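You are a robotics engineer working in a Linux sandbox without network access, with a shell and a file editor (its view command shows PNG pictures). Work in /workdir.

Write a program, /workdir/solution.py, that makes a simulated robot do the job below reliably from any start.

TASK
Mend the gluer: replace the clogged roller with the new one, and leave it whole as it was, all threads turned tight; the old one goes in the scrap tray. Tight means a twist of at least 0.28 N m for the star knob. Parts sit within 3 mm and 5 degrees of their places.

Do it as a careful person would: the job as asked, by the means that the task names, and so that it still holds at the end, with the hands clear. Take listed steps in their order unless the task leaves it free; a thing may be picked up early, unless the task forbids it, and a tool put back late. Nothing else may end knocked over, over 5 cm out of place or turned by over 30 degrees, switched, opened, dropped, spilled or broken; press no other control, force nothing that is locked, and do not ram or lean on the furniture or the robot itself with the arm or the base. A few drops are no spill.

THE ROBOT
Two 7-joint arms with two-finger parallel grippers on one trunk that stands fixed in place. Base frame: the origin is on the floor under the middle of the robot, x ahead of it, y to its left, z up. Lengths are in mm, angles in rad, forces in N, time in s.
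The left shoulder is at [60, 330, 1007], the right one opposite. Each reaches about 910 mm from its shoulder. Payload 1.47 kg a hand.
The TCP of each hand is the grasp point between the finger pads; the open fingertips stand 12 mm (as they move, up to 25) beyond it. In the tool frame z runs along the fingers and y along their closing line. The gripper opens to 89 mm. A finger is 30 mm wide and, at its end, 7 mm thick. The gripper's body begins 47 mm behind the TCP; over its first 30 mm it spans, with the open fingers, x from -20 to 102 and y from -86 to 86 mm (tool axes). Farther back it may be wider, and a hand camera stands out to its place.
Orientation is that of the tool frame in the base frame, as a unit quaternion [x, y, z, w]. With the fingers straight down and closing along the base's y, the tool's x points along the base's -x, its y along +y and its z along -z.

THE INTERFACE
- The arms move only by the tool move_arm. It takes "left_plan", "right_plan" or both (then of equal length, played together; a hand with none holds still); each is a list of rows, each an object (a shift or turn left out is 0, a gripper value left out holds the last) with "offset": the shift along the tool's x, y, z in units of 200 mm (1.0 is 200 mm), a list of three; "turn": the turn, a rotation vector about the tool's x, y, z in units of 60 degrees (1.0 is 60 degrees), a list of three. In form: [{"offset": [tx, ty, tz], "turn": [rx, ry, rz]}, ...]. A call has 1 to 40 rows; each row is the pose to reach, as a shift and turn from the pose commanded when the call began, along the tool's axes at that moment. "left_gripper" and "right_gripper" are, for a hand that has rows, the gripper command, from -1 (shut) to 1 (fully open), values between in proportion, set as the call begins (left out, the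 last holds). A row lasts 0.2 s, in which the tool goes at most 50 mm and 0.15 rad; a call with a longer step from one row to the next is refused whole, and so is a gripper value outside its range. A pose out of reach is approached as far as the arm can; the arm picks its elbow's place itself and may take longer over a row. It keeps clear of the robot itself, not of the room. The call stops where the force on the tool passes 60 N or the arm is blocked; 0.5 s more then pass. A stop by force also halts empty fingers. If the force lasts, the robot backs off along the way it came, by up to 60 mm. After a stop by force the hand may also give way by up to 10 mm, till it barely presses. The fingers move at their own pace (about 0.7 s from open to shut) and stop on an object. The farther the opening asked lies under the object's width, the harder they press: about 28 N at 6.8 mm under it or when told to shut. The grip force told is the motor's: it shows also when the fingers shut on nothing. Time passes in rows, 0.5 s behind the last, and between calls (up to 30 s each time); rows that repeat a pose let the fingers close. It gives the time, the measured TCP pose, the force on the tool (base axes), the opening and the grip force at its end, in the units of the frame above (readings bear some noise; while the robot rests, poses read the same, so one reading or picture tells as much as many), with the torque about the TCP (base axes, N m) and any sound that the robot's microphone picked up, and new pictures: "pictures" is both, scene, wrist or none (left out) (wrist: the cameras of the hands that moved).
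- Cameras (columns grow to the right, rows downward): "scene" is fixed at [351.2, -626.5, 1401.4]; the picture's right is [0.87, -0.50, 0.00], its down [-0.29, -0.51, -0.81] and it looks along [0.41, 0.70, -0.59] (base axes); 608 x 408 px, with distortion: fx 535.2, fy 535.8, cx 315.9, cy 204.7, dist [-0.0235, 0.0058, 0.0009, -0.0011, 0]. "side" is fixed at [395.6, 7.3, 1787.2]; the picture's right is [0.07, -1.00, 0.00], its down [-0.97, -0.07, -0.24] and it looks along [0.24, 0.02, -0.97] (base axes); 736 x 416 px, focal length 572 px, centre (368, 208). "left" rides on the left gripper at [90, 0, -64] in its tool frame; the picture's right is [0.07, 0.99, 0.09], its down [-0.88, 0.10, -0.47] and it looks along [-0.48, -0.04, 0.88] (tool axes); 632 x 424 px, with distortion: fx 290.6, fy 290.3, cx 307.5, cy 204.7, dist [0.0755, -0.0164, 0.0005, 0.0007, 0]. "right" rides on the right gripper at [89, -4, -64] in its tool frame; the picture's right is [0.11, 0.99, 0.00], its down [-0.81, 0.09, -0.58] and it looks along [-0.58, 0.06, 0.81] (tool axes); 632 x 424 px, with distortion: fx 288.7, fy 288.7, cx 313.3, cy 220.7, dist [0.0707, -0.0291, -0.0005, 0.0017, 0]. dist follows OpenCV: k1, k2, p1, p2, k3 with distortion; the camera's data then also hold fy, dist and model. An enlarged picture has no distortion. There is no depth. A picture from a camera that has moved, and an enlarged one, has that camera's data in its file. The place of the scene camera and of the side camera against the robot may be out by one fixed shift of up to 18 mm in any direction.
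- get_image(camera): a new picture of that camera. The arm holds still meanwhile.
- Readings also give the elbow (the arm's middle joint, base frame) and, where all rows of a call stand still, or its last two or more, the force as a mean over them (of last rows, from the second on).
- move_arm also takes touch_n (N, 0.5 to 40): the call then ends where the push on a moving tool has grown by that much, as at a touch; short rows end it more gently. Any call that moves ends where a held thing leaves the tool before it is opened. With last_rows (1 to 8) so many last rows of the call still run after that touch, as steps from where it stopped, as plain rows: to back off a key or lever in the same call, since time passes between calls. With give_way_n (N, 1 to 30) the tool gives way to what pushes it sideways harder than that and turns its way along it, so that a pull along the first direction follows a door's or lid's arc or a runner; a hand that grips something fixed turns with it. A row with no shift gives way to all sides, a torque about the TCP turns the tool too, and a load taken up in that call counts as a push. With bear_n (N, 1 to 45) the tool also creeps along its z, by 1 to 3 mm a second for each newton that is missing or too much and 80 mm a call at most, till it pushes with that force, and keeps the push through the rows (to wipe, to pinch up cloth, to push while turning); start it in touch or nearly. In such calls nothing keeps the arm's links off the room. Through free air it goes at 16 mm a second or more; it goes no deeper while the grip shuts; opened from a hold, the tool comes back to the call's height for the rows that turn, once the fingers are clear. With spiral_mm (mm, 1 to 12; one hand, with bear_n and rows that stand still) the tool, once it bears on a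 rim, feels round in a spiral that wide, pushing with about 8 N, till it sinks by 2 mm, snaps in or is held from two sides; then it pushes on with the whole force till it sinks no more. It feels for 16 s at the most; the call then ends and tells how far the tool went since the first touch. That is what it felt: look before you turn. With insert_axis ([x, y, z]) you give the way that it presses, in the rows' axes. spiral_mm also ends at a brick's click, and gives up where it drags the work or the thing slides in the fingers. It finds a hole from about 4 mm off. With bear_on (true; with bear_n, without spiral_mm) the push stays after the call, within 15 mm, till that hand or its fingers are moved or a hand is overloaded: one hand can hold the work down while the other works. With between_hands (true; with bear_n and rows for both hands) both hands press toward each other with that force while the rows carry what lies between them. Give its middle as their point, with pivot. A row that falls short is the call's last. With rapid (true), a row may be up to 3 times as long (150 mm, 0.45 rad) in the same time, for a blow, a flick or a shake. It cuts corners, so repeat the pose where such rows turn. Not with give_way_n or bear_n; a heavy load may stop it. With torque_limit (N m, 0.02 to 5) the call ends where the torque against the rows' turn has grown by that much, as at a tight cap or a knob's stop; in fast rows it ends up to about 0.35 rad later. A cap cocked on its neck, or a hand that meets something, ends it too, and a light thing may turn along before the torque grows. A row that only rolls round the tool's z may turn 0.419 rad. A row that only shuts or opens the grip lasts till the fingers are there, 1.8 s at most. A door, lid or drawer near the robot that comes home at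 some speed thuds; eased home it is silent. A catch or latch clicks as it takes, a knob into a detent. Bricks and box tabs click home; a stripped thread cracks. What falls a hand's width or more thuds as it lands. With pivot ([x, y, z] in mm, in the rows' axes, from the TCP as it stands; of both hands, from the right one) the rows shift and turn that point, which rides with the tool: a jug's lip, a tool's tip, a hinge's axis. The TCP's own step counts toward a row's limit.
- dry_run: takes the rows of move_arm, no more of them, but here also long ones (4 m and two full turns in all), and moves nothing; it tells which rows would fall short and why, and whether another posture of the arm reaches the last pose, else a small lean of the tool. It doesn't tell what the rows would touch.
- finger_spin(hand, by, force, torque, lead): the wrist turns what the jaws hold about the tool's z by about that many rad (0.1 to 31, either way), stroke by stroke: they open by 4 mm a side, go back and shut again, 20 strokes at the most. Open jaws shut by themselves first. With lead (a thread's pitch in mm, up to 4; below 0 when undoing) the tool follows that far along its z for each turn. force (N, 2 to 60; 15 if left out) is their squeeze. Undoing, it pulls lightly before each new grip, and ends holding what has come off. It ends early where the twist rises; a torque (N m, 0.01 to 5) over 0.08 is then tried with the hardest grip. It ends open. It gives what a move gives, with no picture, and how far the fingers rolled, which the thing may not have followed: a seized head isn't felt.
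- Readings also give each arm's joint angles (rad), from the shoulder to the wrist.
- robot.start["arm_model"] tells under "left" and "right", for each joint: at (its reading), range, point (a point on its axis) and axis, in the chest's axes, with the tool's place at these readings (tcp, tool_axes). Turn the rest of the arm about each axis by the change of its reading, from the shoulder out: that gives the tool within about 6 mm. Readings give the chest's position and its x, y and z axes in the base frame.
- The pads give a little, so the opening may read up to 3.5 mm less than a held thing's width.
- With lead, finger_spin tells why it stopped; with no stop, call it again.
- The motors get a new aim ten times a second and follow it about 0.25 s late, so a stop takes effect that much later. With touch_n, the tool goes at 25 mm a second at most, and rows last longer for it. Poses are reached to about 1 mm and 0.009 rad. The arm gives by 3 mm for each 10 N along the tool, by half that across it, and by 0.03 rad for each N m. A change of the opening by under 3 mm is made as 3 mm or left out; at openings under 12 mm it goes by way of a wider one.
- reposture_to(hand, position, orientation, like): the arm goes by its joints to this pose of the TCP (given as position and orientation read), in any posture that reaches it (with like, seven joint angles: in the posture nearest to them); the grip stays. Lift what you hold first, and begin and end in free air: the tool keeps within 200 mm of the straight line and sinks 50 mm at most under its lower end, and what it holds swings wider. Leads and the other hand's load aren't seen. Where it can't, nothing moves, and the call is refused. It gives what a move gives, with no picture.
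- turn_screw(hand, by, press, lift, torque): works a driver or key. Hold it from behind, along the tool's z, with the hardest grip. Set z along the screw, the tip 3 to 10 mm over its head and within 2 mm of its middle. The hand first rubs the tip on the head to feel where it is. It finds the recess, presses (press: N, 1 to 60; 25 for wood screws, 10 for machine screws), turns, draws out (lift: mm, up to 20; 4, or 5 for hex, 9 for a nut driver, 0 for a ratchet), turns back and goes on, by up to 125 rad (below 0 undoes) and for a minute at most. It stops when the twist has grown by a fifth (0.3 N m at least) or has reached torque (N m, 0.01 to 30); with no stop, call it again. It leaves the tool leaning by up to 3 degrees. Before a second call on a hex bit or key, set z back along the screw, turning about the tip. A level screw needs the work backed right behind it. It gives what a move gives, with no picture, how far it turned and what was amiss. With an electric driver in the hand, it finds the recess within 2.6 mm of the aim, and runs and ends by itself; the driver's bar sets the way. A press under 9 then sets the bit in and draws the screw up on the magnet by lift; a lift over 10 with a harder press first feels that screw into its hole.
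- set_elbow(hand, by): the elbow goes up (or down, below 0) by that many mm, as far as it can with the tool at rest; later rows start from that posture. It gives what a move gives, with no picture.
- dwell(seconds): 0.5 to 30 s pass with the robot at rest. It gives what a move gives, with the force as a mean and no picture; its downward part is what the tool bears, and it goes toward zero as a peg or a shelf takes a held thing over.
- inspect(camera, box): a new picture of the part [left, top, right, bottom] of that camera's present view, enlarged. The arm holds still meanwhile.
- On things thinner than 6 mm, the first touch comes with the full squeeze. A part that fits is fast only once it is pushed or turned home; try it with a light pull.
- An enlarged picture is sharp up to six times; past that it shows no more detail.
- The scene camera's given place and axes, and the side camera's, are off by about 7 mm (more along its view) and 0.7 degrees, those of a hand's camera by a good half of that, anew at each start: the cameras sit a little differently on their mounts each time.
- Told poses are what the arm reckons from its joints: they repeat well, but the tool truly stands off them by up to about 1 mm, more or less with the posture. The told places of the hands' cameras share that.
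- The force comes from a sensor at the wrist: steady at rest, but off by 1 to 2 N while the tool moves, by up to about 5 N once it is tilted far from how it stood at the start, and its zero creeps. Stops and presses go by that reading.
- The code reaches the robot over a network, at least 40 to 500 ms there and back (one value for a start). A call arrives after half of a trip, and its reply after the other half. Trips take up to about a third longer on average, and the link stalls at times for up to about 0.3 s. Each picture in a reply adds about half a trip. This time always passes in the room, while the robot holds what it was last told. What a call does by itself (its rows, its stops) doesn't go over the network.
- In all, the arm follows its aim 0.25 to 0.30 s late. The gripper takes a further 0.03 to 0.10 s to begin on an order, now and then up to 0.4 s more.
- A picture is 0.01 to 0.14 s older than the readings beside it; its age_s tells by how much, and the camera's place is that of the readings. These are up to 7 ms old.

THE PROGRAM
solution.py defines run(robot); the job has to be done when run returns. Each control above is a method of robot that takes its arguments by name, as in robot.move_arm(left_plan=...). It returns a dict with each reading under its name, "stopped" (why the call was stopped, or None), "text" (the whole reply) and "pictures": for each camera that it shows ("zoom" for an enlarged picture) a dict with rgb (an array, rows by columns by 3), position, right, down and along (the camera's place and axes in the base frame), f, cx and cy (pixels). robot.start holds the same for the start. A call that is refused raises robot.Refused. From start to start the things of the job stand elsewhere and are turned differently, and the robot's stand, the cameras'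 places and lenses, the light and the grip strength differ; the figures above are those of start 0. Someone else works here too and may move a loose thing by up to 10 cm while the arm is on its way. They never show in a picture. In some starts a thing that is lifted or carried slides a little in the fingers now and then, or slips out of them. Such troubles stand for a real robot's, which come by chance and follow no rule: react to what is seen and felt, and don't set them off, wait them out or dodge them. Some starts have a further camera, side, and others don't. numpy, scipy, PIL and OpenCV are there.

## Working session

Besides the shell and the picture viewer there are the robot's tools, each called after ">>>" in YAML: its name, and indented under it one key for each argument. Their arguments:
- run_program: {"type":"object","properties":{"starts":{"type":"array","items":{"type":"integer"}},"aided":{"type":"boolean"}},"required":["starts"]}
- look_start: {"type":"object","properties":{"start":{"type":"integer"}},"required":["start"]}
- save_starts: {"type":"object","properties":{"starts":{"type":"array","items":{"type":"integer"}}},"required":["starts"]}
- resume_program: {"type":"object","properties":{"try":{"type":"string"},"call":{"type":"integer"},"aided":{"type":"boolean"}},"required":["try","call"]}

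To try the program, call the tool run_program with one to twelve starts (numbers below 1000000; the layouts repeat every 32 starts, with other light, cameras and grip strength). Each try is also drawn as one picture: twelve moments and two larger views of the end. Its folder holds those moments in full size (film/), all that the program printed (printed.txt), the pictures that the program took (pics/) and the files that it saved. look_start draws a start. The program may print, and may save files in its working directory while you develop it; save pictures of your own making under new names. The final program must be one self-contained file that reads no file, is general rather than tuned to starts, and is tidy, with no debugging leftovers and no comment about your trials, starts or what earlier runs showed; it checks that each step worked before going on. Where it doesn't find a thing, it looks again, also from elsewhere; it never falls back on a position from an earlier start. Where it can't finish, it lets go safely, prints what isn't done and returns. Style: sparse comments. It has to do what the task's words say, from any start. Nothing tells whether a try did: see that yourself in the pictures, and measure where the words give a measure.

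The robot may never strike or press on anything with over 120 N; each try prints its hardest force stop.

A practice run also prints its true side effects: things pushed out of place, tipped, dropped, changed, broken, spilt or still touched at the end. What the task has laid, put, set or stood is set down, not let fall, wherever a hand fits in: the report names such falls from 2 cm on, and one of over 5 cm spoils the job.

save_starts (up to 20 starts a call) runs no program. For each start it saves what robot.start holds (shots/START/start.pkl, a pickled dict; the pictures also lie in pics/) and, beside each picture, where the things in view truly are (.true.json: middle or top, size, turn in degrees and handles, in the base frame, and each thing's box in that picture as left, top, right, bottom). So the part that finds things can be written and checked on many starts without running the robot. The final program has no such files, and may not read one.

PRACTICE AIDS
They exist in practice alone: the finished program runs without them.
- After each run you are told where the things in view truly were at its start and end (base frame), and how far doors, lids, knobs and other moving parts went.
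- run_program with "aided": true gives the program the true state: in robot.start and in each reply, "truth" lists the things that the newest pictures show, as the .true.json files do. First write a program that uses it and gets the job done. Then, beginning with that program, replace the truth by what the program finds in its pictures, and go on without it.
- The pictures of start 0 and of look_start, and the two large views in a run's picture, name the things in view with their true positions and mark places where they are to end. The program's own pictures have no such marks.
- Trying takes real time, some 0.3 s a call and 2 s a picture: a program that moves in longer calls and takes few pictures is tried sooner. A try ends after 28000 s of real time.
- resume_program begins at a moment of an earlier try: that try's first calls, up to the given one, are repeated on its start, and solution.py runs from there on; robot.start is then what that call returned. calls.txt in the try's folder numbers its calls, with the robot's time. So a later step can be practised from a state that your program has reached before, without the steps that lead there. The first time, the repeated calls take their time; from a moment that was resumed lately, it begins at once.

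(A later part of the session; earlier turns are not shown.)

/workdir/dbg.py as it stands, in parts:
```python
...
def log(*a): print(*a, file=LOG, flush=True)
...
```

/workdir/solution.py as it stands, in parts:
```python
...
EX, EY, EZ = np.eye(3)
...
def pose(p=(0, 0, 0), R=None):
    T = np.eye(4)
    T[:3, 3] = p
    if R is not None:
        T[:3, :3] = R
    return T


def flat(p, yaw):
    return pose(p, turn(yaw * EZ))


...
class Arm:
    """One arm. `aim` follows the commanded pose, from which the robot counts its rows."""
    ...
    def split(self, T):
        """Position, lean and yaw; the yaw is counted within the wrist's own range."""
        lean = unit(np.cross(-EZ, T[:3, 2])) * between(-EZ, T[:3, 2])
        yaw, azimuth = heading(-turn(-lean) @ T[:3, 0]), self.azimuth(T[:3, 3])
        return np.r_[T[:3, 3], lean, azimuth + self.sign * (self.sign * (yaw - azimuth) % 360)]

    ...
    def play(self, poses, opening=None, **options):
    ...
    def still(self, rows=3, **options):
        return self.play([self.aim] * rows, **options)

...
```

```bash
cd /workdir && sed -n '/===== fit_new/,$p' runs/018_start2/log.txt | cut -c1-200 | sed 's/stopped in row.*touch.*/TOUCH/; s/   */ /g' | awk 'NR<=75'
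```

```text
===== fit_new_roller after call 198
199 470.6 l travel<retire<use [-57.4 492.3 140.8] r140 l0 s532 q -0.3 0.3 -0.2 1.6 0.1 1.2 -0.7 w 88.7 f [-0.1 -1.5 -1. ] tq 0.21 -0.02 0.02
200 476.1 r travel<search<fit_new_roller [ -27. -441.2 137.7] r161 l0 s544 q 0.4 0.4 -0.6 1.6 0.2 1.2 -0.5 w 88.7 f [ 0. 0.3 -0.2] tq -0.06 0.00 0.00
201 480.4 r travel<search<fit_new_roller [ 21.4 -300.7 137.1] r50 l0 s591 q 0.3 0.6 -0.2 1.3 0.1 1.3 -2.3 w 88.7 f [-0.3 0.2 0. ] tq -0.04 -0.05 0.01
202 481.2 r look<search<fit_new_roller [ 20.7 -299.7 137.4] r50 l0 s591 q 0.3 0.6 -0.2 1.3 0.1 1.3 -2.3 w 88.7 f [-0.3 -0.1 -0.2] tq 0.01 -0.07 0.01
203 484.6 r travel<search<fit_new_roller [ 20.1 -299.2 137.9] r140 l0 s590 q 0.4 0.6 -0.4 1.3 0.3 1.3 -0.8 w 88.7 f [-0.1 0.2 -0.2] tq -0.02 -0.02 0.00
204 485.5 r look<search<fit_new_roller [ 20.2 -299.6 138.3] r140 l0 s590 q 0.4 0.6 -0.4 1.3 0.3 1.3 -0.8 w 88.7 f [-0.1 0.2 0. ] tq -0.06 -0.03 0.01
 >> spot new roller True at [ 704.4 -295.1 771.2] yaw -47.6 tilt 0.7 ERR [-1.2 0.5 2.2] -0.6 (tilt 15 age 0) [0.09, 0.03, 0.66, 0.84, 0.66, 0.84] cpu 0.6
205 491.8 r travel<pick<put_back [ 37.5 -358.9 46.6] r301 l0 s576 q 0.6 0.9 -0.9 1.3 0.7 1.2 1.8 w 88.7 f [-0.1 0.1 -0.1] tq -0.01 -0.02 0.01
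206 493.1 r travel<pick<put_back [ 40.6 -366.3 35.1] r321 l1 s575 q 0.6 0.9 -0.9 1.3 0.7 1.2 2.1 w 88.7 f [-0.4 0.3 -0.3] tq -0.05 -0.06 0.01
207 494.0 r travel<pick<put_back [ 40.1 -365.1 18.3] r321 l1 s573 q 0.6 0.9 -0.9 1.3 0.7 1.2 2.1 w 58.0 f [-0.2 0.1 0. ] tq -0.02 -0.04 0.00
208 494.8 r look<pick<put_back [ 40. -365. 18.2] r321 l1 s573 q 0.6 0.9 -0.9 1.3 0.7 1.2 2.1 w 58.0 f [-0.2 0.1 -0.1] tq 0.00 -0.06 0.01
 >> spot new roller True at [ 705.4 -295.4 768.4] yaw -47.8 tilt 0.5 ERR [-0.3 0.1 -0.6] -0.8 (tilt 15 age 0) [0.87, 0.71] cpu 0.0
209 496.0 r pick<put_back<fit_new_roller [ 40.6 -365.7 -2.8] r321 l1 s571 q 0.6 1.0 -0.9 1.3 0.8 1.2 2.1 w 58.0 f [-0.1 0.4 0. ] tq -0.07 -0.02 -0.01
210 499.8 r lower<pick<put_back [ 41.1 -365. -40.5] r321 l1 s569 q 0.6 1.0 -0.9 1.4 0.8 1.1 2.1 w 58.0 f [-0.2 0.3 0.3] tq -0.05 -0.03 0.01
211 500.7 r look<pick<put_back [ 41.2 -365.2 -40.2] r321 l1 s569 q 0.6 1.0 -0.9 1.4 0.8 1.1 2.1 w 58.0 f [-0.3 0.3 0.2] tq -0.06 -0.04 0.01
 >> spot new roller True at [ 704.5 -295.8 769.7] yaw 132.2 tilt 1.1 ERR [-1.1 -0.2 0.7] 179.2 (tilt 15 age 0) [0.73, 0.75] cpu 0.0
212 502.5 r rise<pick<put_back [ 40.7 -366.2 9.8] r321 l1 s573 q 0.6 0.9 -0.9 1.3 0.8 1.2 2.1 w 58.0 f [-0.1 0.2 -0.2] tq -0.02 -0.02 0.01
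213 503.6 r travel<pick<put_back [ 40.9 -366. 15.6] r321 l1 s579 q 0.6 1.0 -0.9 1.3 0.7 1.2 2.1 w 58.0 f [-0.4 0.1 0.2] tq -0.01 -0.06 0.00
214 504.5 r look<pick<put_back [ 40.8 -365.8 15.5] r321 l1 s579 q 0.6 1.0 -0.9 1.3 0.7 1.2 2.1 w 58.0 f [-0.4 0.1 0.2] tq -0.02 -0.05 0.00
 >> spot new roller True at [ 705.1 -295.5 768.9] yaw -47.9 tilt 0.0 ERR [-0.6 0. -0.1] -0.9 (tilt 15 age 0) [0.71, 0.87] cpu 0.0
215 505.7 r travel<pick<put_back [ 40.8 -365.3 15.4] r321 l0 s576 q 0.6 0.9 -0.9 1.3 0.7 1.2 2.1 w 58.0 f [-0.4 0.2 0.1] tq -0.03 -0.06 0.00
216 506.6 r look<pick<put_back [ 41.1 -365.6 15.3] r321 l0 s576 q 0.6 0.9 -0.9 1.3 0.7 1.2 2.1 w 58.0 f [-0.2 0.1 -0.1] tq 0.00 -0.04 0.00
 >> spot new roller True at [ 705.1 -295.5 768.4] yaw -47.9 tilt 0.3 ERR [-0.6 0.1 -0.6] -0.9 (tilt 15 age 0) [0.84, 0.71] cpu 0.0
217 507.6 r pick<put_back<fit_new_roller [ 40.9 -365. -2.1] r321 l0 s572 q 0.6 1.0 -0.9 1.3 0.8 1.2 2.1 w 58.0 f [-0.4 0.8 0. ] tq -0.11 -0.04 0.02
218 511.5 r lower<pick<put_back [ 40.9 -365.7 -40.5] r321 l0 s569 q 0.6 1.0 -0.9 1.4 0.8 1.1 2.1 w 58.0 f [-0.1 -0.1 0.2] tq 0.00 -0.03 0.01
219 512.4 r look<pick<put_back [ 40.8 -365.8 -40.5] r321 l0 s569 q 0.6 1.0 -0.9 1.4 0.8 1.1 2.1 w 58.0 f [-0.2 0.1 0.2] tq -0.01 -0.03 0.00
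 >> spot new roller True at [ 705.1 -295.5 768.7] yaw -47.8 tilt 0.5 ERR [-0.6 0. -0.3] -0.8 (tilt 15 age 0) [0.76, 0.73] cpu 0.0
220 514.4 r shut<close_on<pick [ 41.1 -366. -40.2] r321 l0 s569 q 0.6 1.0 -0.9 1.4 0.8 1.1 2.1 w 40.9 f [-0.2 0.3 0.5] tq -0.12 -0.03 0.02
221 515.9 r rise<pick<put_back [ 40.7 -366. 4.1] r321 l0 s573 q 0.6 1.0 -0.9 1.3 0.8 1.2 2.1 w 40.9 f [-0.2 0.1 -2.4] tq -0.01 -0.05 0.00
222 516.8 r look<inspect_hold<pick [ 40.9 -366.1 4.2] r321 l0 s573 q 0.6 1.0 -0.9 1.3 0.8 1.2 2.1 w 40.9 f [-0.3 0. -2.3] tq 0.01 -0.09 0.01
 >> inspect_hold new roller True hold [-0.2 0.8 14.7] at [ 704.7 -295.1 813. ] yaw -48.1 tilt 0.8 ERR [-1. -0.4 -1. ] -0.1 (tilt 15 age 0) [0.75] cpu 0.1
223 518.0 r travel<insert<put_back [ 41. -366.8 35.3] r321 l0 s577 q 0.6 0.9 -0.9 1.3 0.7 1.2 2.1 w 40.9 f [-0.3 0.5 -2.1] tq -0.10 -0.06 0.01
224 521.4 r travel<insert<put_back [-21. 0.2 84.2] r303 l2 s635 q 0.9 1.0 -0.7 0.8 0.6 1.4 2.0 w 40.9 f [-0.3 0.4 -1.7] tq -0.05 -0.04 0.00
225 522.7 r travel<insert<put_back [-20.7 0.1 27.9] r303 l2 s624 q 0.9 1.1 -0.7 0.9 0.6 1.3 1.9 w 40.9 f [-0.1 0.1 -1.8] tq -0.03 -0.03 0.00
226 523.6 r look<inspect_hold<insert [-20.5 0.2 28.4] r303 l2 s624 q 0.9 1.1 -0.7 0.9 0.6 1.3 1.9 w 40.9 f [-0.3 0.3 -1.9] tq -0.04 -0.05 0.01
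 >> inspect_hold new roller True hold [-0.1 0.8 14.3] at [634.7 68.8 837.6] yaw 1.1 tilt 2.2 ERR [-0.1 -1.2 -0.4] -0.9 (tilt 17 age 0) [0.79] cpu 0.1
227 524.6 r settle<insert<put_back [-19.7 0.2 27.9] r303 l0 s632 q 0.9 1.1 -0.7 0.8 0.6 1.4 1.9 w 40.9 f [-0.2 0.3 -2.2] tq -0.04 -0.04 0.00
228 525.5 r settle<insert<put_back [-19.5 -0.1 28. ] r303 l0 s632 q 0.9 1.1 -0.7 0.8 0.6 1.4 1.9 w 40.9 f [-0.4 0.3 -2.1] tq -0.04 -0.07 0.01
229 526.3 r settle<insert<put_back [-20.6 -0.5 28.7] r303 l0 s631 q 0.9 1.1 -0.7 0.8 0.6 1.4 1.9 w 40.9 f [-0.2 0.3 -1.8] tq -0.04 -0.05 0.00
230 527.2 r settle<insert<put_back [-20.7 -0.6 28.3] r303 l0 s630 q 0.9 1.1 -0.7 0.8 0.6 1.4 1.9 w 40.9 f [-0.1 0.3 -1.9] tq -0.05 -0.03 0.01
231 532.7 r lower<insert<put_back [-20.3 0.2 -2.5] r303 l0 s627 q 0.9 1.1 -0.7 0.9 0.6 1.3 1.9 w 40.3 f [-0.4 0.2 -1.2] tq -0.04 -0.08 0.01 TOUCH
232 534.2 r release<insert<put_back [-20.3 0.1 -2.6] r303 l0 s627 q 0.9 1.1 -0.7 0.9 0.6 1.3 1.9 w 56.0 f [-0.5 0.2 0. ] tq -0.04 -0.09 0.01
233 535.8 r rise<insert<put_back [-19.9 0.3 52.5] r303 l0 s635 q 0.9 1.1 -0.7 0.8 0.6 1.4 2.0 w 56.0 f [-0.9 0.3 0. ] tq -0.06 -0.13 0.01
234 536.7 r look<is_seated<put_back [-20. 0.5 52.4] r303 l0 s635 q 0.9 1.1 -0.7 0.8 0.6 1.4 2.0 w 56.0 f [-0.7 0.3 0.3] tq -0.05 -0.12 0.00
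 >> spot new roller True at [634.5 69.6 806.1] yaw 1.3 tilt 0.7 ERR [-0.3 -0.4 -0.9] -0.7 (tilt 15 age 0) [0.91, 0.73] cpu 0.0
===== yoke_on after call 234
235 537.9 r travel<retire<use [-20.2 0.1 85.3] r303 l0 s641 q 0.8 1.1 -0.7 0.7 0.6 1.5 2.0 w 56.0 f [-0.2 -0.2 0.2] tq 0.01 -0.03 0.00
236 541.7 r travel<retire<use [ -88.6 -627. 139.6] r303 l0 s535 q 0.4 0.6 -1.1 1.6 0.6 1.3 1.8 w 56.0 f [0.2 0.8 0.5] tq -0.12 0.01 0.01
237 547.2 l travel<pick<put_back [ 80.4 495.4 35.5] r310 l1 s632 q -0.1 1.0 -0.5 0.9 0.4 1.3 2.1 w 88.7 f [ 0. -1. -1.] tq 0.16 -0.01 0.02
238 548.7 l travel<pick<put_back [ 81. 495.1 0. ] r310 l1 s626 q -0.1 1.1 -0.5 0.9 0.5 1.3 2.1 w 50.0 f [ 0.3 -0.7 -1.2] tq 0.11 0.04 0.02
239 549.5 l look<pick<put_back [ 81. 495.1 0.3] r310 l1 s626 q -0.1 1.1 -0.5 0.9 0.5 1.3 2.1 w 50.0 f [ 0.3 -0.8 -1.1] tq 0.14 0.05 0.02
 >> spot yoke True at [739. 603.1 748.5] yaw -119.8 tilt 0.2 ERR [-0. 0.1 -0.5] 0.2 (tilt 0 age 0) [0.98] cpu 0.0
240 550.5 l pick<put_back<yoke_on [ 81.1 494.4 -15.9] r310 l0 s624 q -0.1 1.1 -0.5 0.9 0.5 1.2 2.1 w 50.0 f [ 0.1 -1.2 -1.1] tq 0.18 0.01 0.01
241 554.4 l lower<pick<put_back [ 81. 494.6 -55.8] r310 l0 s623 q -0.1 1.1 -0.5 1.0 0.5 1.1 2.1 w 50.0 f [ 0.2 -0.7 -1.1] tq 0.11 0.03 0.02
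242 555.3 l look<pick<put_back [ 81.1 494.7 -55.3] r310 l0 s623 q -0.1 1.1 -0.5 1.0 0.5 1.1 2.1 w 50.0 f [ 0.3 -0.8 -1.1] tq 0.13 0.04 0.02
 >> spot yoke True at [738.9 603.1 748.3] yaw -119.7 tilt 0.5 ERR [-0.1 0.1 -0.7] 0.3 (tilt 0 age 0) [0.96] cpu 0.0
243 557.3 l shut<close_on<pick [ 81. 494.6 -55.1] r311 l0 s623 q -0.1 1.1 -0.5 1.0 0.5 1.1 2.1 w 34.0 f [ 0.2 -1. -0.9] tq 0.03 0.23 0.01
244 558.8 l rise<pick<put_back [ 80.2 494.6 -10.7] r311 l0 s625 q -0.1 1.1 -0.5 0.9 0.5 1.2 2.1 w 34.0 f [ 0.3 -0.9 -5.8] tq 0.06 0.08 0.02
245 559.6 l look<inspect_hold<pick [ 80.3 494.5 -10.8] r311 l0 s624 q -0.1 1.1 -0.5 0.9 0.5 1.2 2.1 w 34.0 f [ 0.2 -1. -5.4] tq 0.07 0.06 0.01
 >> inspect_hold yoke True hold [ 0. 41.9 19.3] at [738.3 602.9 792.6] yaw -119.4 tilt 0.5 ERR [-0.7 -0.1 -0.4] 0.6 (tilt 0 age 0) [1.0] cpu 0.1
246 560.8 l travel<insert<put_back [ 79.8 495.2 34. ] r311 l0 s630 q -0.1 1.0 -0.5 0.9 0.4 1.3 2.1 w 34.0 f [ 0.1 -0.8 -5.8] tq 0.06 0.07 0.01
247 566.5 l travel<insert<put_back [ 53.6 155.4 68.8] r176 l1 s587 q 0.2 0.7 -0.0 1.3 0.0 1.2 -0.1 w 34.0 f [ 0.2 -0.8 -5.2] tq 0.20 0.02 0.01
248 569.3 l travel<insert<put_back [41.4 -0.7 83.6] r114 l1 s626 q 0.3 0.9 0.2 0.9 -0.2 1.3 -1.1 w 34.0 f [ 0.2 -0.9 -5.4] tq 0.15 -0.05 0.02
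249 570.4 l travel<insert<put_back [41.8 -0.1 51.1] r114 l1 s620 q 0.3 0.9 0.2 1.0 -0.2 1.3 -1.1 w 34.0 f [ 0.1 -0.8 -5. ] tq 0.13 -0.07 0.02
250 571.3 l look<inspect_hold<insert [41.5 -0.2 51.2] r114 l1 s619 q 0.3 0.9 0.2 1.0 -0.2 1.3 -1.1 w 34.0 f [ 0.1 -0.9 -5.2] tq 0.12 -0.07 0.02
 >> inspect_hold yoke True hold [ 0.3 41.7 18.7] at [654.9 69. 854.8] yaw 1.8 tilt 0.5 ERR [-0.1 -0. -0.2] -0.2 (tilt 1 age 0) [1.0] cpu 0.1
251 572.3 l settle<insert<put_back [41.3 0.9 51.1] r114 l0 s620 q 0.3 0.9 0.2 1.0 -0.2 1.3 -1.1 w 34.0 f [ 0.2 -1. -5.4] tq 0.16 -0.05 0.01
252 573.1 l settle<insert<put_back [41.7 1. 50.9] r115 l0 s621 q 0.3 0.9 0.2 1.0 -0.2 1.3 -1.1 w 34.0 f [ 0.3 -0.8 -5.3] tq 0.12 -0.03 0.01
253 574.0 l settle<insert<put_back [41.5 0.9 50.8] r114 l0 s621 q 0.3 0.9 0.2 1.0 -0.2 1.3 -1.1 w 34.0 f [ 0.3 -0.8 -5.2] tq 0.12 -0.04 0.01
254 574.9 l settle<insert<put_back [41.5 -0.8 51.4] r114 l1 s620 q 0.3 0.9 0.2 1.0 -0.2 1.3 -1.1 w 34.0 f [ 0.2 -0.8 -5.2] tq 0.13 -0.05 0.01
255 580.8 l lower<insert<put_back [42.1 -0.1 19. ] r115 l0 s616 q 0.3 0.9 0.2 1.0 -0.2 1.2 -1.1 w 34.0 f [ 0.8 -0.7 -3.2] tq 0.04 0.05 -0.03 TOUCH
256 582.3 l release<insert<put_back [41. -0. 19.1] r114 l0 s615 q 0.3 0.9 0.2 1.0 -0.2 1.2 -1.1 w 47.5 f [ 0.2 -1. -1.6] tq 0.15 0.04 0.01
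257 584.0 l rise<insert<put_back [41.3 0.4 73.5] r114 l0 s625 q 0.3 0.9 0.2 0.9 -0.2 1.3 -1.1 w 47.5 f [ 0.2 -1. -1.2] tq 0.15 0.04 0.00
258 584.8 l look<is_seated<put_back [41.4 0.2 73.8] r114 l0 s625 q 0.3 0.9 0.2 0.9 -0.2 1.3 -1.1 w 47.5 f [ 0.3 -1. -1.3] tq 0.15 0.04 0.01
```

```bash
cd /workdir && cat > L <<'E'
#!/bin/bash
# L run from-pattern [to-pattern] : compact log (Q=1 keeps joints)
sed -n "/$2/,/${3:-^calls}/p" runs/$1/log.txt | sed 's/stopped in row.*touch.*/TOUCH/; s/   */ /g; s/\[ /[/g; s/ \]/]/g' | if [ -z "$Q" ]; then sed -E 's/ q( -?[0-9.]+){7}//'; else cat; fi | cut -c1-${W:-230}
E
chmod +x L; ./L 018_start2 '===== knob_on' | awk 'NR<=34'; echo ...; ./L 018_start2 '===== knob_on' | tail -48
```

```text
===== knob_on after call 258
259 586.0 l travel<pick<knob_on [40.8 0.1 84.4] r114 l0 s628 w 47.5 f [0.1 -0.9 -1.6] tq 0.13 0.01 0.02
260 591.4 l travel<pick<knob_on [-16.2 345.6 53.] r248 l0 s510 w 47.5 f [0.2 -0.9 -1.2] tq 0.15 0.03 0.01
261 594.7 l travel<pick<knob_on [-46.3 532.7 35.7] r318 l0 s528 w 47.5 f [0.5 -1. -1.5] tq 0.14 0.07 0.01
262 596.1 l travel<pick<knob_on [-47.4 532. 7.5] r318 l0 s522 w 54.7 f [0.2 -0.8 -1.2] tq 0.11 0.03 0.01
263 597.0 l look<pick<knob_on [-47.4 532. 7.5] r318 l0 s522 w 54.7 f [0.1 -0.9 -1.2] tq 0.13 0.01 0.01
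 >> spot knob True at [589.2 599.8 753.5] yaw 105.2 tilt 0.1 ERR [-0.8 -0.2 -1.5] 0.2 (tilt 0 age 0) [0.83] cpu 0.0
264 598.0 l pick<knob_on [-46.5 532.4 -10.9] r318 l0 s521 w 54.7 f [0.4 -0.9 -1.2] tq 0.13 0.05 0.01
265 601.9 l lower<pick<knob_on [-46.5 532.7 -49.6] r318 l0 s518 w 54.7 f [0.1 -0.7 -1.1] tq 0.12 0.01 0.01
266 602.8 l look<pick<knob_on [-46.6 532.4 -49.7] r318 l0 s518 w 54.7 f [0.2 -0.8 -1.2] tq 0.13 0.03 0.01
 >> spot knob True at [589.1 599.7 753.9] yaw 105.3 tilt 0.3 ERR [-0.9 -0.3 -1.1] 0.3 (tilt 0 age 0) [0.83] cpu 0.0
267 604.8 l shut<close_on<pick [-46.5 532.4 -49.5] r318 l0 s518 w 39.2 f [0.2 -0.9 -1.] tq 0.15 0.02 0.01
268 606.2 l rise<pick<knob_on [-46.6 532.4 -4.4] r318 l0 s521 w 39.2 f [0.1 -0.8 -1.6] tq 0.12 0.01 0.01
269 607.1 l look<inspect_hold<pick [-46.9 532.1 -4.7] r318 l0 s520 w 39.2 f [0.1 -0.9 -1.8] tq 0.13 0.02 0.01
 >> inspect_hold knob True hold [0. -0.3 19.1] at [589.1 599.3 798.9] yaw 105.4 tilt 0.4 ERR [0.1 -0.7 -1.1] 0.4 (tilt 0 age 0) [0.83] cpu 0.1
270 608.3 l travel<start_thread<knob_on [-47.2 532.5 34.4] r318 l0 s527 w 39.2 f [0.1 -0.8 -1.8] tq 0.12 0.01 0.01
271 612.8 l travel<start_thread<knob_on [41.6 -0.3 84.7] r240 l1 s628 w 39.2 f [0.4 -0.9 -1.6] tq 0.12 0.05 0.01
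272 614.5 l travel<start_thread<knob_on [41.6 -0.3 61.2] r240 l0 s623 w 39.2 f [0.3 -0.8 -1.7] tq 0.11 0.05 0.00
273 615.4 l look<inspect_hold<start_thread [41.6 -0.3 61.1] r240 l0 s623 w 39.2 f [0.3 -0.8 -1.6] tq 0.12 0.05 0.01
 >> inspect_hold knob True hold [0.2 -0.5 19.2] at [696.4 71.2 864.6] yaw -22.6 tilt 0.2 ERR [-0.6 0.2 -0.4] 0.4 (tilt 0 age 0) [0.74] cpu 0.1
274 616.5 l settle<start_thread<knob_on [43.1 -0.8 57.] r240 l0 s624 w 39.2 f [0.3 -0.9 -1.6] tq 0.13 0.04 0.01
275 618.2 l settle<start_thread<knob_on [42.6 0.2 55.7] r240 l0 s623 w 39.2 f [0.2 -0.8 -1.6] tq 0.11 0.04 0.01
276 619.1 l settle<start_thread<knob_on [42.9 -0.8 56.8] r240 l1 s623 w 39.2 f [0.1 -0.7 -1.8] tq 0.09 0.02 0.01
277 622.2 l lower<start_thread<knob_on [42.3 -0.5 48.] r240 l1 s621 w 39.2 f [-1.1 -1.2 -1.3] tq 0.12 0.03 0.02 TOUCH
278 628.1 l turn_knob<start_thread<knob_on [42.5 -0.1 47.6] r120 l1 s621 w 39.2 f [1.7 -2.9 -1.9] tq 0.37 -0.23 0.02
 >> turn_knob by -120.0 knob [42.46, -0.17, 28.46] twist 0.01 [] cpu 0.0
279 629.5 l knob_is_free<start_thread<knob_on [42.5 -0.1 47.6] r120 l1 s621 w 39.2 f [4.6 -4.4 -8.1] tq 0.26 -0.34 -0.01
280 631.4 l release<start_thread<knob_on [42.5 -0.1 47.6] r120 l1 s621 w 59.9 f [0.4 -1.1 -1.3] tq 0.15 0.06 0.01
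281 635.7 l grip_knob<tighten<knob_on [42.8 -0.6 48.4] r240 l1 s623 w 59.9 f [0.3 -0.8 -1.4] tq 0.12 0.04 0.01
282 637.6 l shut<grip_knob<tighten [42.5 -0.2 48.3] r240 l1 s623 w 39.2 f [0.1 -0.7 -1.2] tq 0.13 0.03 0.01
283 641.9 l turn_knob<tighten<knob_on [42.4 -0.5 47.9] r120 l0 s623 w 39.2 f [3.3 -3.2 -1.4] tq 0.18 0.08 0.03
 >> turn_knob by -120.0 knob [42.4, -0.26, 28.05] twist 0.02 [] cpu 0.0
284 643.3 l release<tighten<knob_on [42.1 -0.2 48.2] r120 l0 s623 w 59.9 f [0.7 -1.2 -1.4] tq 0.13 0.02 0.02
285 647.6 l grip_knob<tighten<knob_on [42.1 0.2 47.6] r240 l0 s622 w 59.9 f [0.2 -0.9 -1.5] tq 0.13 0.03 0.02
...
346 858.5 l shut<grip_knob<tighten [42.6 -0.2 42.4] r240 l0 s621 w 39.2 f [0.3 -1.6 -1.3] tq 0.23 0.02 0.01
347 867.6 l turn_knob<tighten<knob_on [42.4 -0.6 41.9] r120 l0 s622 w 39.2 f [0.4 -1.4 -0.6] tq 0.31 0.10 0.11
 >> turn_knob by -120.0 knob [42.36, -0.31, 21.38] twist 0.09 [] cpu 0.0
348 869.5 l release<tighten<knob_on [42.4 -0.6 41.9] r120 l0 s622 w 59.9 f [-0. -1.3 -1.2] tq 0.19 -0.03 0.01
349 873.7 l grip_knob<tighten<knob_on [42.7 -0.4 41.1] r241 l0 s621 w 59.9 f [0.1 -1.1 -1.2] tq 0.17 0.01 0.01
350 875.6 l shut<grip_knob<tighten [42.7 -0.1 40.9] r240 l0 s622 w 39.2 f [0.1 -1.2 -0.7] tq 0.22 -0.07 -0.04
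351 876.8 l turn_knob<tighten<knob_on [42.7 -0.1 40.8] r236 l0 s621 w 39.2 f [-0.3 -0.7 -1.3] tq -0.26 -0.33 -0.16 stopped in row 3 (left): the torque grew by the amount asked; the commanded pose is now the measured one
 >> turn_knob by -120.5 knob [42.36, -0.31, 21.37] twist -0.17 [] cpu 0.0
352 878.1 l turn_knob<snug<tighten [42.7 -0.1 40.7] r235 l0 s621 w 39.2 f [-0.3 -1.5 -0.8] tq -0.14 -0.30 0.16
 >> turn_knob by -1.2 knob [42.36, -0.31, 21.36] twist 0.15 [] cpu 0.0
353 879.4 l turn_knob<snug<tighten [42.7 -0.1 40.7] r234 l0 s621 w 39.2 f [-0.1 -1.5 -0.9] tq 0.23 0.02 0.26
 >> turn_knob by -1.2 knob [42.36, -0.31, 21.36] twist 0.25 [] cpu 0.0
354 880.6 l turn_knob<snug<tighten [42.7 -0.1 40.6] r233 l0 s620 w 39.2 f [-0.1 -1.3 -0.8] tq -0.21 -0.27 0.21
 >> turn_knob by -1.2 knob [42.36, -0.31, 21.36] twist 0.20 [] cpu 0.0
355 881.9 l turn_knob<snug<tighten [42.7 -0.1 40.6] r232 l0 s620 w 39.2 f [-0.2 -1.3 -0.7] tq 0.32 0.24 0.32
 >> turn_knob by -1.2 knob [42.36, -0.31, 21.35] twist 0.31 [] cpu 0.0
356 883.2 l turn_knob<snug<tighten [42.5 -0.2 40.5] r231 l0 s620 w 39.2 f [0.1 -1.3 -0.8] tq 0.00 -0.14 0.03
 >> turn_knob by -1.2 knob [42.36, -0.31, 21.35] twist 0.02 [] cpu 0.0
357 884.4 l turn_knob<snug<tighten [42.5 -0.3 40.5] r230 l0 s621 w 39.2 f [-1.3 -0.4 -0.8] tq -0.26 -0.22 0.19
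 >> turn_knob by -1.2 knob [42.36, -0.31, 21.34] twist 0.18 [] cpu 0.0
358 885.7 l turn_knob<snug<tighten [42.5 -0.3 40.4] r228 l0 s621 w 39.2 f [-0.1 -1.1 -0.9] tq 0.60 0.22 0.35
 >> turn_knob by -1.2 knob [42.36, -0.31, 21.34] twist 0.34 [] cpu 0.0
359 887.0 l turn_knob<snug<tighten [42.5 -0.3 40.4] r227 l0 s620 w 39.2 f [-0.1 -1.4 -0.8] tq 0.02 0.09 0.48
 >> turn_knob by -1.2 knob [42.36, -0.31, 21.34] twist 0.47 [] cpu 0.0
360 888.3 l turn_knob<snug<tighten [42.5 -0.3 40.4] r226 l0 s620 w 39.2 f [-0.1 -1.6 -0.8] tq -0.25 -0.20 0.19
 >> turn_knob by -1.2 knob [42.36, -0.31, 21.33] twist 0.18 [] cpu 0.0
361 890.4 l turn_knob<snug<tighten [42.5 -0.3 40.4] r225 l0 s620 w 39.6 f [0.3 -1.7 -1.2] tq 0.50 0.11 0.13
 >> turn_knob by -1.2 knob [42.36, -0.31, 21.33] twist 0.12 [] cpu 0.0
362 891.6 l turn_knob<snug<tighten [42.5 -0.3 40.5] r224 l0 s620 w 39.6 f [-0.2 -1.6 -1.3] tq 0.04 -0.15 0.13
 >> turn_knob by -1.2 knob [42.36, -0.31, 21.32] twist 0.12 [] cpu 0.0
363 892.9 l turn_knob<snug<tighten [42.5 -0.3 40.5] r223 l0 s620 w 39.6 f [-0.3 -1.6 -1.3] tq 0.61 0.07 0.29
 >> turn_knob by -1.2 knob [42.36, -0.31, 21.32] twist 0.28 [] cpu 0.0
364 894.2 l turn_knob<snug<tighten [42.5 -0.3 40.6] r222 l0 s621 w 39.6 f [-0.1 -1.7 -1.3] tq 0.27 0.21 0.22
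 >> turn_knob by -1.2 knob [42.36, -0.31, 21.32] twist 0.21 [] cpu 0.0
365 895.4 l turn_knob<snug<tighten [42.5 -0.3 40.6] r221 l0 s621 w 39.6 f [-0. -1.7 -1.3] tq 0.18 -0.07 0.81
 >> turn_knob by -1.2 knob [42.36, -0.31, 21.31] twist 0.80 [] cpu 0.0
366 897.7 l release<tighten<knob_on [42.5 -0.3 40.6] r220 l0 s621 w 59.9 f [0.2 -1.2 -1.5] tq 0.19 0.04 0.02
367 899.4 l rise<tighten<knob_on [42.6 -0.4 95.4] r220 l0 s632 w 59.9 f [0.1 -1.2 -1.4] tq 0.18 0.01 0.02
===== check after call 367
368 903.1 l travel<check [0.3 0.2 121.] r120 l0 s602 w 88.7 f [-0.2 -1.3 -1.1] tq 0.19 -0.03 0.01
369 903.9 l look<check [0.3 0.2 120.6] r120 l0 s603 w 88.7 f [0. -1.2 -1.3] tq 0.19 0.01 0.02
370 908.3 l travel<check [0.2 -0.4 119.7] r240 l0 s602 w 88.7 f [-0.1 -1.6 -1.4] tq 0.23 -0.02 0.02
371 909.2 l look<check [-0.3 -0.2 120.] r240 l0 s601 w 88.7 f [-0.1 -1.2 -1.4] tq 0.19 -0.04 0.02
372 910.6 l release<withdraw [-0.3 -0.2 119.9] r240 l0 s601 w 88.7 f [-0.1 -1.2 -1.4] tq 0.18 -0.01 0.02
373 913.9 l travel<retire<withdraw [-56.7 492.8 140.9] r240 l0 s534 w 88.7 f [0.2 -1.1 -1.2] tq 0.16 0.01 0.01
374 915.1 r release<withdraw [-89. -626.5 140.1] r303 l0 s534 w 59.9 f [-0. 0.9 0.2] tq -0.13 -0.02 0.01
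375 916.0 r travel<retire<withdraw [-90. -627. 139.9] r303 l0 s533 w 59.9 f [0.3 0.9 0.3] tq -0.14 0.03 0.01
calls 375 pictures 57 sim 916.0 real 744
```

```bash
cd /workdir && cat > mkex.sh <<'E'
#!/bin/bash
cat src/[a-g]_*.py $1 > solution.py
E
chmod +x mkex.sh; cat > ex8.py <<'E'

def run(robot):
    np.set_printoptions(precision=2, suppress=True, linewidth=200)
    f=open('log.txt','w')
    arm=Arm(robot,'left'); a0=arm.aim; c=arm.pose[:3,3].copy()
    r=arm.still(4); print(r['text'],list(r),file=f)
    for k in range(2,62,2):
        r=arm.play([flat(c-k/360*1.25*EZ,-k)@pose(-c)@a0]*2,pictures='wrist' if k%6==0 else 'none')
        y=[(t['yaw'],t['centre'][2]) for t in r.get('truth',[]) if t['name']=='star knob'] if k%6==0 else ''
        tq=[arm.torque]; snd=[l for l in r['text'].split('\n') if not l.startswith(('left','right','time','chest'))]
        for i in range(7):
            r=arm.still(1); tq.append(arm.torque); snd+=[l for l in r['text'].split('\n') if not l.startswith(('left','right','time','chest'))]
        tq=np.array(tq)
        print(k,'%.1f'%arm.split(arm.pose)[6],arm.width,tq[:,2],'mean',tq.mean(0),arm.force,y,snd,file=f,flush=True)
E
./mkex.sh ex8.py; ./L 018_start0 '===== yoke_off' | cut -c1-170 | grep -v 'scan<' | awk 'NR>10 && NR<60'; ./L 018_start0 'places yoke margin 20' 'release<set' | cut -c1-170
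```

```text
 >> spot yoke True at [635.2 65.5 821.7] yaw -3.5 tilt 0.4 ERR [0.2 -0.5 -0.3] 0.5 (tilt 0 age 0) [0.98] cpu 0.0
132 353.2 l shut<close_on<pick [42.4 -1.1 18.7] r110 l1 s604 w 34.5 f [-0.4 -0.1 0.6] tq 0.02 0.02 0.02
133 354.8 l rise<pick<yoke_off [42.5 -0.6 63.6] r110 l0 s611 w 34.5 f [-0.5 -0.1 -2.1] tq 0.03 -0.12 -0.01
134 355.8 l look<inspect_hold<pick [42.4 -0.5 63.8] r110 l0 s611 w 34.5 f [-0.4 -0.1 -2.1] tq 0.01 -0.10 0.00
 >> inspect_hold yoke True hold [-0.3 42. 19.6] at [635.3 66. 866.5] yaw -3.5 tilt 0.5 ERR [0.3 0. -0.5] 0.5 (tilt 0 age 0) [0.97] cpu 0.1
 >> places yoke margin 0 4 cpu 0.0
135 357.1 l travel<park<yoke_off [42.8 -0.5 84.3] r110 l1 s617 w 34.5 f [-0.3 -0.4 -2.3] tq 0.06 -0.09 0.01
136 361.9 l travel<park<yoke_off [67.9 496.9 35.1] r206 l1 s639 w 34.5 f [0. -0.4 -1.7] tq 0.07 0.03 0.00
137 362.8 l look<inspect_hold<park [67.3 497.4 34.9] r206 l1 s638 w 34.5 f [-0.2 -0.2 -2.1] tq 0.06 0.01 0.00
 >> inspect_hold yoke True hold [-0.5 41.6 19.6] at [761.5 529.3 837.6] yaw 134.8 tilt 0.3 ERR [-0.5 0.3 -0.4] 0.8 (tilt 1 age 0) [0.98] cpu 0.1
 >> places yoke margin 0 0 cpu 0.0
 >> places yoke margin 0 4 cpu 0.0
144 382.3 l travel<park<yoke_off [56.8 490.2 39.7] r215 l1 s627 w 34.5 f [-0.5 -0.2 -2.] tq 0.09 -0.04 0.00
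145 383.3 l travel<park<yoke_off [59.9 488.5 34.9] r222 l1 s628 w 34.5 f [-0.4 -0.2 -1.8] tq 0.06 -0.01 0.00
146 384.3 l look<inspect_hold<park [59.6 488.7 34.7] r222 l1 s628 w 34.5 f [-0.3 -0.2 -2.] tq 0.05 0.00 0.00
 >> inspect_hold yoke True hold [-0.2 41.8 19.5] at [760.4 529.8 837.7] yaw 149.8 tilt 0.1 ERR [-0.6 0.8 -0.3] 0.8 (tilt 0 age 0) [0.95] cpu 0.1
 >> places yoke margin 0 0 cpu 0.0
 >> places yoke margin 0 4 cpu 0.0
153 404.2 l travel<park<yoke_off [57.9 489.5 40.8] r215 l1 s627 w 34.5 f [-0.4 -0.2 -1.7] tq 0.08 -0.02 0.00
154 405.3 l travel<park<yoke_off [60.4 488.1 35.] r222 l1 s628 w 34.5 f [-0.4 -0.2 -2.2] tq 0.05 -0.01 0.00
155 406.3 l look<inspect_hold<park [60.4 488.4 35.5] r222 l1 s628 w 34.5 f [-0.3 -0.1 -2.1] tq 0.04 0.01 0.01
 >> inspect_hold yoke True hold [-0.3 41.6 19.8] at [761. 529.3 838.5] yaw 150.0 tilt 0.4 ERR [0. 0.3 -0.5] 1.0 (tilt 1 age 0) [0.95] cpu 0.1
 >> places yoke margin 0 0 cpu 0.0
 >> places yoke margin 0 4 cpu 0.0
162 426.3 l travel<park<withdraw [57.1 489.9 41.6] r215 l1 s625 w 34.5 f [-0.1 -0.3 -1.9] tq 0.08 0.02 0.01
163 427.3 l travel<park<withdraw [60. 488.6 35.8] r222 l1 s628 w 34.5 f [-0.3 -0.2 -1.6] tq 0.07 -0.02 0.00
164 428.2 l look<inspect_hold<park [59.9 488.7 35.5] r222 l1 s628 w 34.5 f [-0.3 -0.1 -2.1] tq 0.04 0.00 0.00
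 >> inspect_hold yoke True hold [0.1 41.7 19.7] at [760.7 530. 838.3] yaw 149.9 tilt 0.2 ERR [-0.3 1. -0.7] 0.9 (tilt 0 age 0) [0.97] cpu 0.1
 >> places yoke margin 0 0 cpu 0.0
 >> places yoke margin 0 4 cpu 0.0
171 447.5 l travel<park<withdraw [65.4 498. 35.1] r206 l1 s637 w 34.5 f [-0.4 -0.2 -1.5] tq 0.08 -0.03 0.00
172 448.5 l look<inspect_hold<park [65.4 498.2 34.2] r206 l1 s637 w 34.0 f [-0.3 -0.1 -2.1] tq 0.03 -0.02 0.01
 >> inspect_hold yoke True hold [-0.3 41.8 19.7] at [760. 530.3 836.9] yaw 135.2 tilt 0.4 ERR [-0. 0.3 -1.1] 0.2 (tilt 1 age 0) [1.0] cpu 0.1
 >> places yoke margin 0 0 cpu 0.0
179 463.8 l release<withdraw [-8. 515.9 167.6] r50 l2 s608 w 59.5 f [-0.3 0. 0.1] tq 0.00 -0.04 0.00 heard: thud
180 465.2 l travel<retire<withdraw [-85. 488.8 139.7] r50 l0 s532 w 59.5 f [-0.3 -0.2 0.1] tq 0.02 -0.05 0.00
181 466.6 r release<withdraw [-5.1 -628.1 139.2] r307 l0 s531 w 88.8 f [-0.1 -0.3 -0.4] tq 0.01 0.03 -0.01
182 467.6 r travel<retire<withdraw [-5.1 -628.1 139.2] r307 l0 s531 w 88.8 f [-0.2 -0.3 -0.6] tq 0.03 -0.02 -0.01
calls 182 pictures 39 sim 467.6 real 388
 >> places yoke margin 20 22 cpu 0.1
 >> places yoke margin 8 39 cpu 0.1
 >> places yoke margin 0 45 cpu 0.2
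 >> places knob margin 0 93 cpu 0.5
117 321.7 l travel<park<knob_off [-36. 545.4 34.2] r259 l1 s567 w 39.2 f [-0.1 -0.2 -0.3] tq 0.03 0.01 0.01
118 322.7 l look<inspect_hold<park [-36.2 545.5 34.6] r259 l1 s567 w 39.2 f [-0.2 -0.2 -0.2] tq 0.04 -0.03 0.00
 >> inspect_hold knob True hold [0.7 -0.2 20.2] at [631.5 614.4 836.4] yaw -135.1 tilt 0.5 ERR [-0.5 0.4 -0.6] -0.1 (tilt 1 age 0) [0.83] cpu 0.1
119 324.1 l set_down<park<knob_off [-36.3 544.7 -0.2] r259 l1 s563 w 39.2 f [-0.1 -0.2 0.] tq 0.03 0.00 0.01
120 326.8 l lower<set_down<park [-36.6 545.1 -39.6] r259 l1 s560 w 39.2 f [-0.3 -0.2 -0.2] tq 0.03 -0.03 0.00
121 330.2 l lower<set_down<park [-36.3 545.1 -48.1] r259 l1 s560 w 39.2 f [-0.2 -0.2 0.8] tq 0.03 -0.02 0.00 TOUCH
122 332.2 l release<set_down<park [-36.3 545.1 -48.1] r259 l1 s560 w 55.2 f [-0.2 -0.2 0.5] tq 0.04 -0.01 -0.01
```

>>> resume_program:
  try: "018_start2"
  call: 350
  aided: true

```text
start 2: the program ran to its end; ended at 1097 s after 241 calls; force stops 0; side effects: cem knob is still touched; picture: runs/019_start2/film.png
truly, at the start (base frame, mm): roller middle [702.0, -299.0, 769.0], turned -137.0 degrees; bearing yoke middle [655.0, 69.0, 823.0], turned -88.0 degrees; star knob middle [697.0, 71.0, 845.0], turned -88.0 degrees; clogged roller middle [635.0, 64.0, 807.0], turned -88.0 degrees; cem scrap top [662.0, 371.0, 745.0], turned -94.0 degrees; roller cradle middle [709.0, -292.0, 759.0], turned -36.0 degrees
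truly, at the end (base frame, mm): roller middle [635.0, 65.0, 807.0], turned -88.0 degrees; bearing yoke middle [655.0, 69.0, 823.0], turned -88.0 degrees; star knob middle [697.0, 71.0, 845.0], turned 178.0 degrees; clogged roller middle [662.0, 366.0, 766.0], turned -94.0 degrees; cem scrap top [662.0, 371.0, 745.0], turned -94.0 degrees; leaflet middle [925.0, 77.0, 874.0], turned -94.0 degrees; scrap tray middle [662.0, 371.0, 759.0], turned -94.0 degrees; roller cradle middle [709.0, -292.0, 759.0], turned -36.0 degrees
```

```bash
cd /workdir; cut -c1-220 runs/019_start2/log.txt
```

```text
time: 877.1
left_position: [697.5, 70.8, 863.3]
left_orientation: [0.945, 0.328, 0.001, -0.003]
left_ft_force: [0.7, -1.3, -1.6]
left_mean force: [0.3, -1.16, -0.47]
left_wrist_torque: [0.05, -0.35, -0.06]
left_width: 39.2
left_grasp_force: 28.1
left_joint angles: [0.44, 0.913, -0.099, 0.983, 0.077, 1.253, 1.025]
left_elbow: [301.0, 222.0, 1145.0]
right_position: [581.1, -559.5, 963.6]
right_orientation: [-0.286, 0.958, 0.001, 0.001]
right_ft_force: [-0.2, 0.6, 0.2]
right_mean force: [-0.14, 0.69, 0.17]
right_wrist_torque: [-0.09, -0.04, 0.01]
right_width: 56.0
right_grasp_force: 0.0
right_joint angles: [0.431, 0.6, -1.117, 1.585, 0.555, 1.309, 1.798]
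right_elbow: [246.9, -295.8, 1236.1]
left joints allow a turn about the tool's z of: [4.363, -2.269]
chest position: [0.1, 0.1, 1006.9]
chest axes: [[1.0, 0.0, 0.0], [0.0, 1.0, 0.0], [0.0, 0.0, 1.0]] ['stopped', 'text', 'time', 'left_position', 'left_orientation', 'left_ft_force', 'left_mean force', 'left_wrist_torque', 'left_width', 'left_grasp_force', 
2 216.3 39.2 [ 0.16 -0.05  0.02  0.11  0.    0.14 -0.01 -0.01] mean [0.24 0.06 0.04] [-0.1  -1.13 -0.9 ]  []
4 214.3 39.2 [ 0.04  0.2   0.1   0.1   0.06  0.01  0.21 -0.02] mean [-0.08 -0.23  0.09] [-0.92 -0.94 -1.34]  []
6 212.3 39.2 [ 0.09 -0.09 -0.11 -0.11 -0.12 -0.1   0.   -0.08] mean [ 0.09  0.08 -0.06] [-0.35 -1.12 -1.3 ] [(-147.0, 845.0)] []
8 210.4 39.2 [ 0.04 -0.08 -0.03  0.12  0.09 -0.08 -0.07 -0.08] mean [ 0.27  0.06 -0.01] [-0.16 -1.22 -0.96]  []
10 208.5 39.2 [ 0.32  0.32 -0.01  0.26  0.02  0.16  0.25 -0.06] mean [0.23 0.03 0.16] [-0.09 -1.29 -1.08]  []
12 206.6 39.2 [ 0.13  0.37  0.33 -0.07 -0.04 -0.07 -0.09  0.04] mean [ 0.09 -0.12  0.07] [-0.32 -1.11 -1.03] [(-153.0, 845.0)] []
14 204.7 39.2 [0.41 0.46 0.37 0.38 0.36 0.38 0.36 0.2 ] mean [0.19 0.11 0.36] [-0.29 -1.07 -1.18]  []
16 202.5 39.2 [0.59 0.41 0.03 0.34 0.4  0.37 0.38 0.4 ] mean [0.12 0.05 0.36] [-0.4  -1.14 -1.06]  []
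18 200.7 39.2 [ 0.45  0.18  0.04  0.43  0.41 -0.04  0.34  0.27] mean [ 0.05 -0.08  0.26] [-0.52 -1.16 -0.92] [(-158.0, 845.0)] []
20 198.8 39.6 [0.78 0.24 0.38 0.57 0.52 0.   0.29 0.32] mean [ 0.11 -0.05  0.39] [-0.5  -1.06 -0.84]  []
22 196.8 39.6 [0.41 0.43 0.33 0.25 0.48 0.29 0.45 0.38] mean [ 0.13 -0.05  0.38] [-0.41 -1.25 -1.29]  []
24 194.7 39.6 [0.88 0.64 0.38 0.56 0.25 0.15 0.35 0.48] mean [ 0.1  -0.07  0.46] [-0.45 -1.24 -1.19] [(-163.0, 845.0)] []
26 192.7 39.6 [0.87 0.83 0.35 0.31 0.44 0.18 0.14 0.19] mean [ 0.26 -0.01  0.41] [-0.22 -1.46 -1.09]  []
28 190.8 39.6 [1.06 0.76 0.81 0.27 0.62 0.27 0.64 0.29] mean [ 0.25 -0.09  0.59] [ 0.05 -1.5  -1.2 ]  []
30 188.9 40.0 [1.07 0.97 0.4  0.74 0.33 0.12 0.57 0.37] mean [ 0.19 -0.1   0.57] [ 2.28  0.14 -1.25] [(-168.0, 845.0)] []
32 187.0 40.0 [0.76 0.7  0.65 0.63 0.28 0.12 0.67 0.08] mean [0.05 0.03 0.49] [-1.47 -1.35 -1.07]  []
34 185.0 40.0 [1.11 0.56 0.78 0.35 0.13 0.36 0.53 0.12] mean [ 0.09 -0.01  0.49] [ 0.12 -1.46 -1.12]  []
36 182.9 40.3 [1.12 1.01 0.35 0.84 0.62 0.3  0.38 0.68] mean [ 0.21 -0.07  0.66] [ 0.08 -1.79 -1.13] [(-172.0, 845.0)] []
38 181.0 40.3 [1.13 1.04 0.29 0.86 0.78 0.15 0.34 0.48] mean [ 0.22 -0.09  0.63] [-0.14 -1.73 -1.18]  []
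40 178.9 40.9 [0.84 0.6  0.36 0.19 0.63 0.72 0.68 0.69] mean [ 0.3  -0.11  0.59] [-0.71 -1.69 -1.05]  []
42 176.9 40.9 [0.93 0.83 0.48 0.58 0.52 0.43 0.55 0.26] mean [0.03 0.04 0.57] [ 0.25 -1.81 -1.03] [(-176.0, 845.0)] []
44 174.8 41.2 [0.74 0.87 0.48 0.69 0.07 0.4  0.53 0.28] mean [ 0.28 -0.08  0.51] [-0.06 -1.76 -1.13]  []
46 172.9 41.6 [0.74 0.83 0.21 0.59 0.16 0.21 0.65 0.1 ] mean [ 0.29 -0.09  0.44] [-0.74 -1.66 -1.06]  []
48 170.8 41.6 [ 0.89  0.71  0.26  0.1   0.51  0.48  0.37 -0.02] mean [ 0.26 -0.09  0.41] [ 0.13 -1.83 -1.13] [(-178.0, 845.0)] []
50 168.7 41.9 [0.8  0.25 0.22 0.65 0.15 0.09 0.58 0.38] mean [ 0.12 -0.06  0.39] [-0.26 -1.53 -1.15]  []
52 166.6 41.9 [0.61 0.57 0.26 0.46 0.2  0.45 0.47 0.16] mean [ 0.26 -0.11  0.4 ] [ 2.97 -2.39 -1.22]  []
54 165.1 42.5 [0.62 0.76 0.32 0.51 0.02 0.52 0.39 0.19] mean [ 0.25 -0.14  0.42] [ 2.73 -2.18 -0.63] [(-180.0, 845.0)] []
56 162.8 42.5 [0.79 0.78 0.14 0.06 0.11 0.16 0.54 0.55] mean [0.01 0.03 0.39] [-1.21 -1.27 -1.41]  []
58 160.8 42.8 [0.88 0.68 0.7  0.13 0.66 0.61 0.01 0.47] mean [ 0.29 -0.11  0.52] [-0.16 -1.6  -1.42]  []
60 158.8 43.2 [0.75 0.8  0.24 0.3  0.27 0.15 0.55 0.65] mean [ 0.28 -0.1   0.46] [-0.46 -1.56 -1.56] [(178.0, 845.0)] []
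```

```bash
cd /workdir && cat > ex8.py <<'E'

def run(robot):
    np.set_printoptions(precision=2, suppress=True, linewidth=200)
    f=open('log.txt','w')
    arm=Arm(robot,'left'); a0=arm.aim; c=arm.pose[:3,3].copy(); last=0
    for k in [22,20,18,16,14,12,10,8,6,4,2,0,-4,-8,-12,-20,-30,0,10,20]:
        r=arm.play([flat(c-j/360*1.25*EZ,-j)@pose(-c)@a0 for j in np.linspace(last,k,abs(k-last)//2+1)[1:]],pictures='wrist'); last=k
        y=[(t['yaw'],t['centre'][2]) for t in r.get('truth',[]) if t['name']=='star knob']
        tq=[arm.torque]
        for i in range(5):
            r=arm.still(1); tq.append(arm.torque)
        tq=np.array(tq)
        print(k,'%.1f'%(arm.split(arm.pose)[6]-360),arm.width,tq[:,2],'mean %.2f'%tq.mean(0)[2],y,file=f,flush=True)
E
./mkex.sh ex8.py
```

```text
(no output)
```

>>> resume_program:
  try: "018_start2"
  call: 350
  aided: true

```text
start 2: the program ran to its end; ended at 993 s after 120 calls; force stops 0; side effects: cem knob is still touched; picture: runs/020_start2/film.png
truly, at the start (base frame, mm): roller middle [702.0, -299.0, 769.0], turned -137.0 degrees; bearing yoke middle [655.0, 69.0, 823.0], turned -88.0 degrees; star knob middle [697.0, 71.0, 845.0], turned -88.0 degrees; clogged roller middle [635.0, 64.0, 807.0], turned -88.0 degrees; cem scrap top [662.0, 371.0, 745.0], turned -94.0 degrees; roller cradle middle [709.0, -292.0, 759.0], turned -36.0 degrees
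truly, at the end (base frame, mm): roller middle [635.0, 65.0, 807.0], turned -88.0 degrees; bearing yoke middle [655.0, 69.0, 823.0], turned -88.0 degrees; star knob middle [697.0, 71.0, 845.0], turned -161.0 degrees; clogged roller middle [662.0, 366.0, 766.0], turned -94.0 degrees; cem scrap top [662.0, 371.0, 745.0], turned -94.0 degrees; leaflet middle [925.0, 77.0, 874.0], turned -94.0 degrees; scrap tray middle [662.0, 371.0, 759.0], turned -94.0 degrees; roller cradle middle [709.0, -292.0, 759.0], turned -36.0 degrees
```

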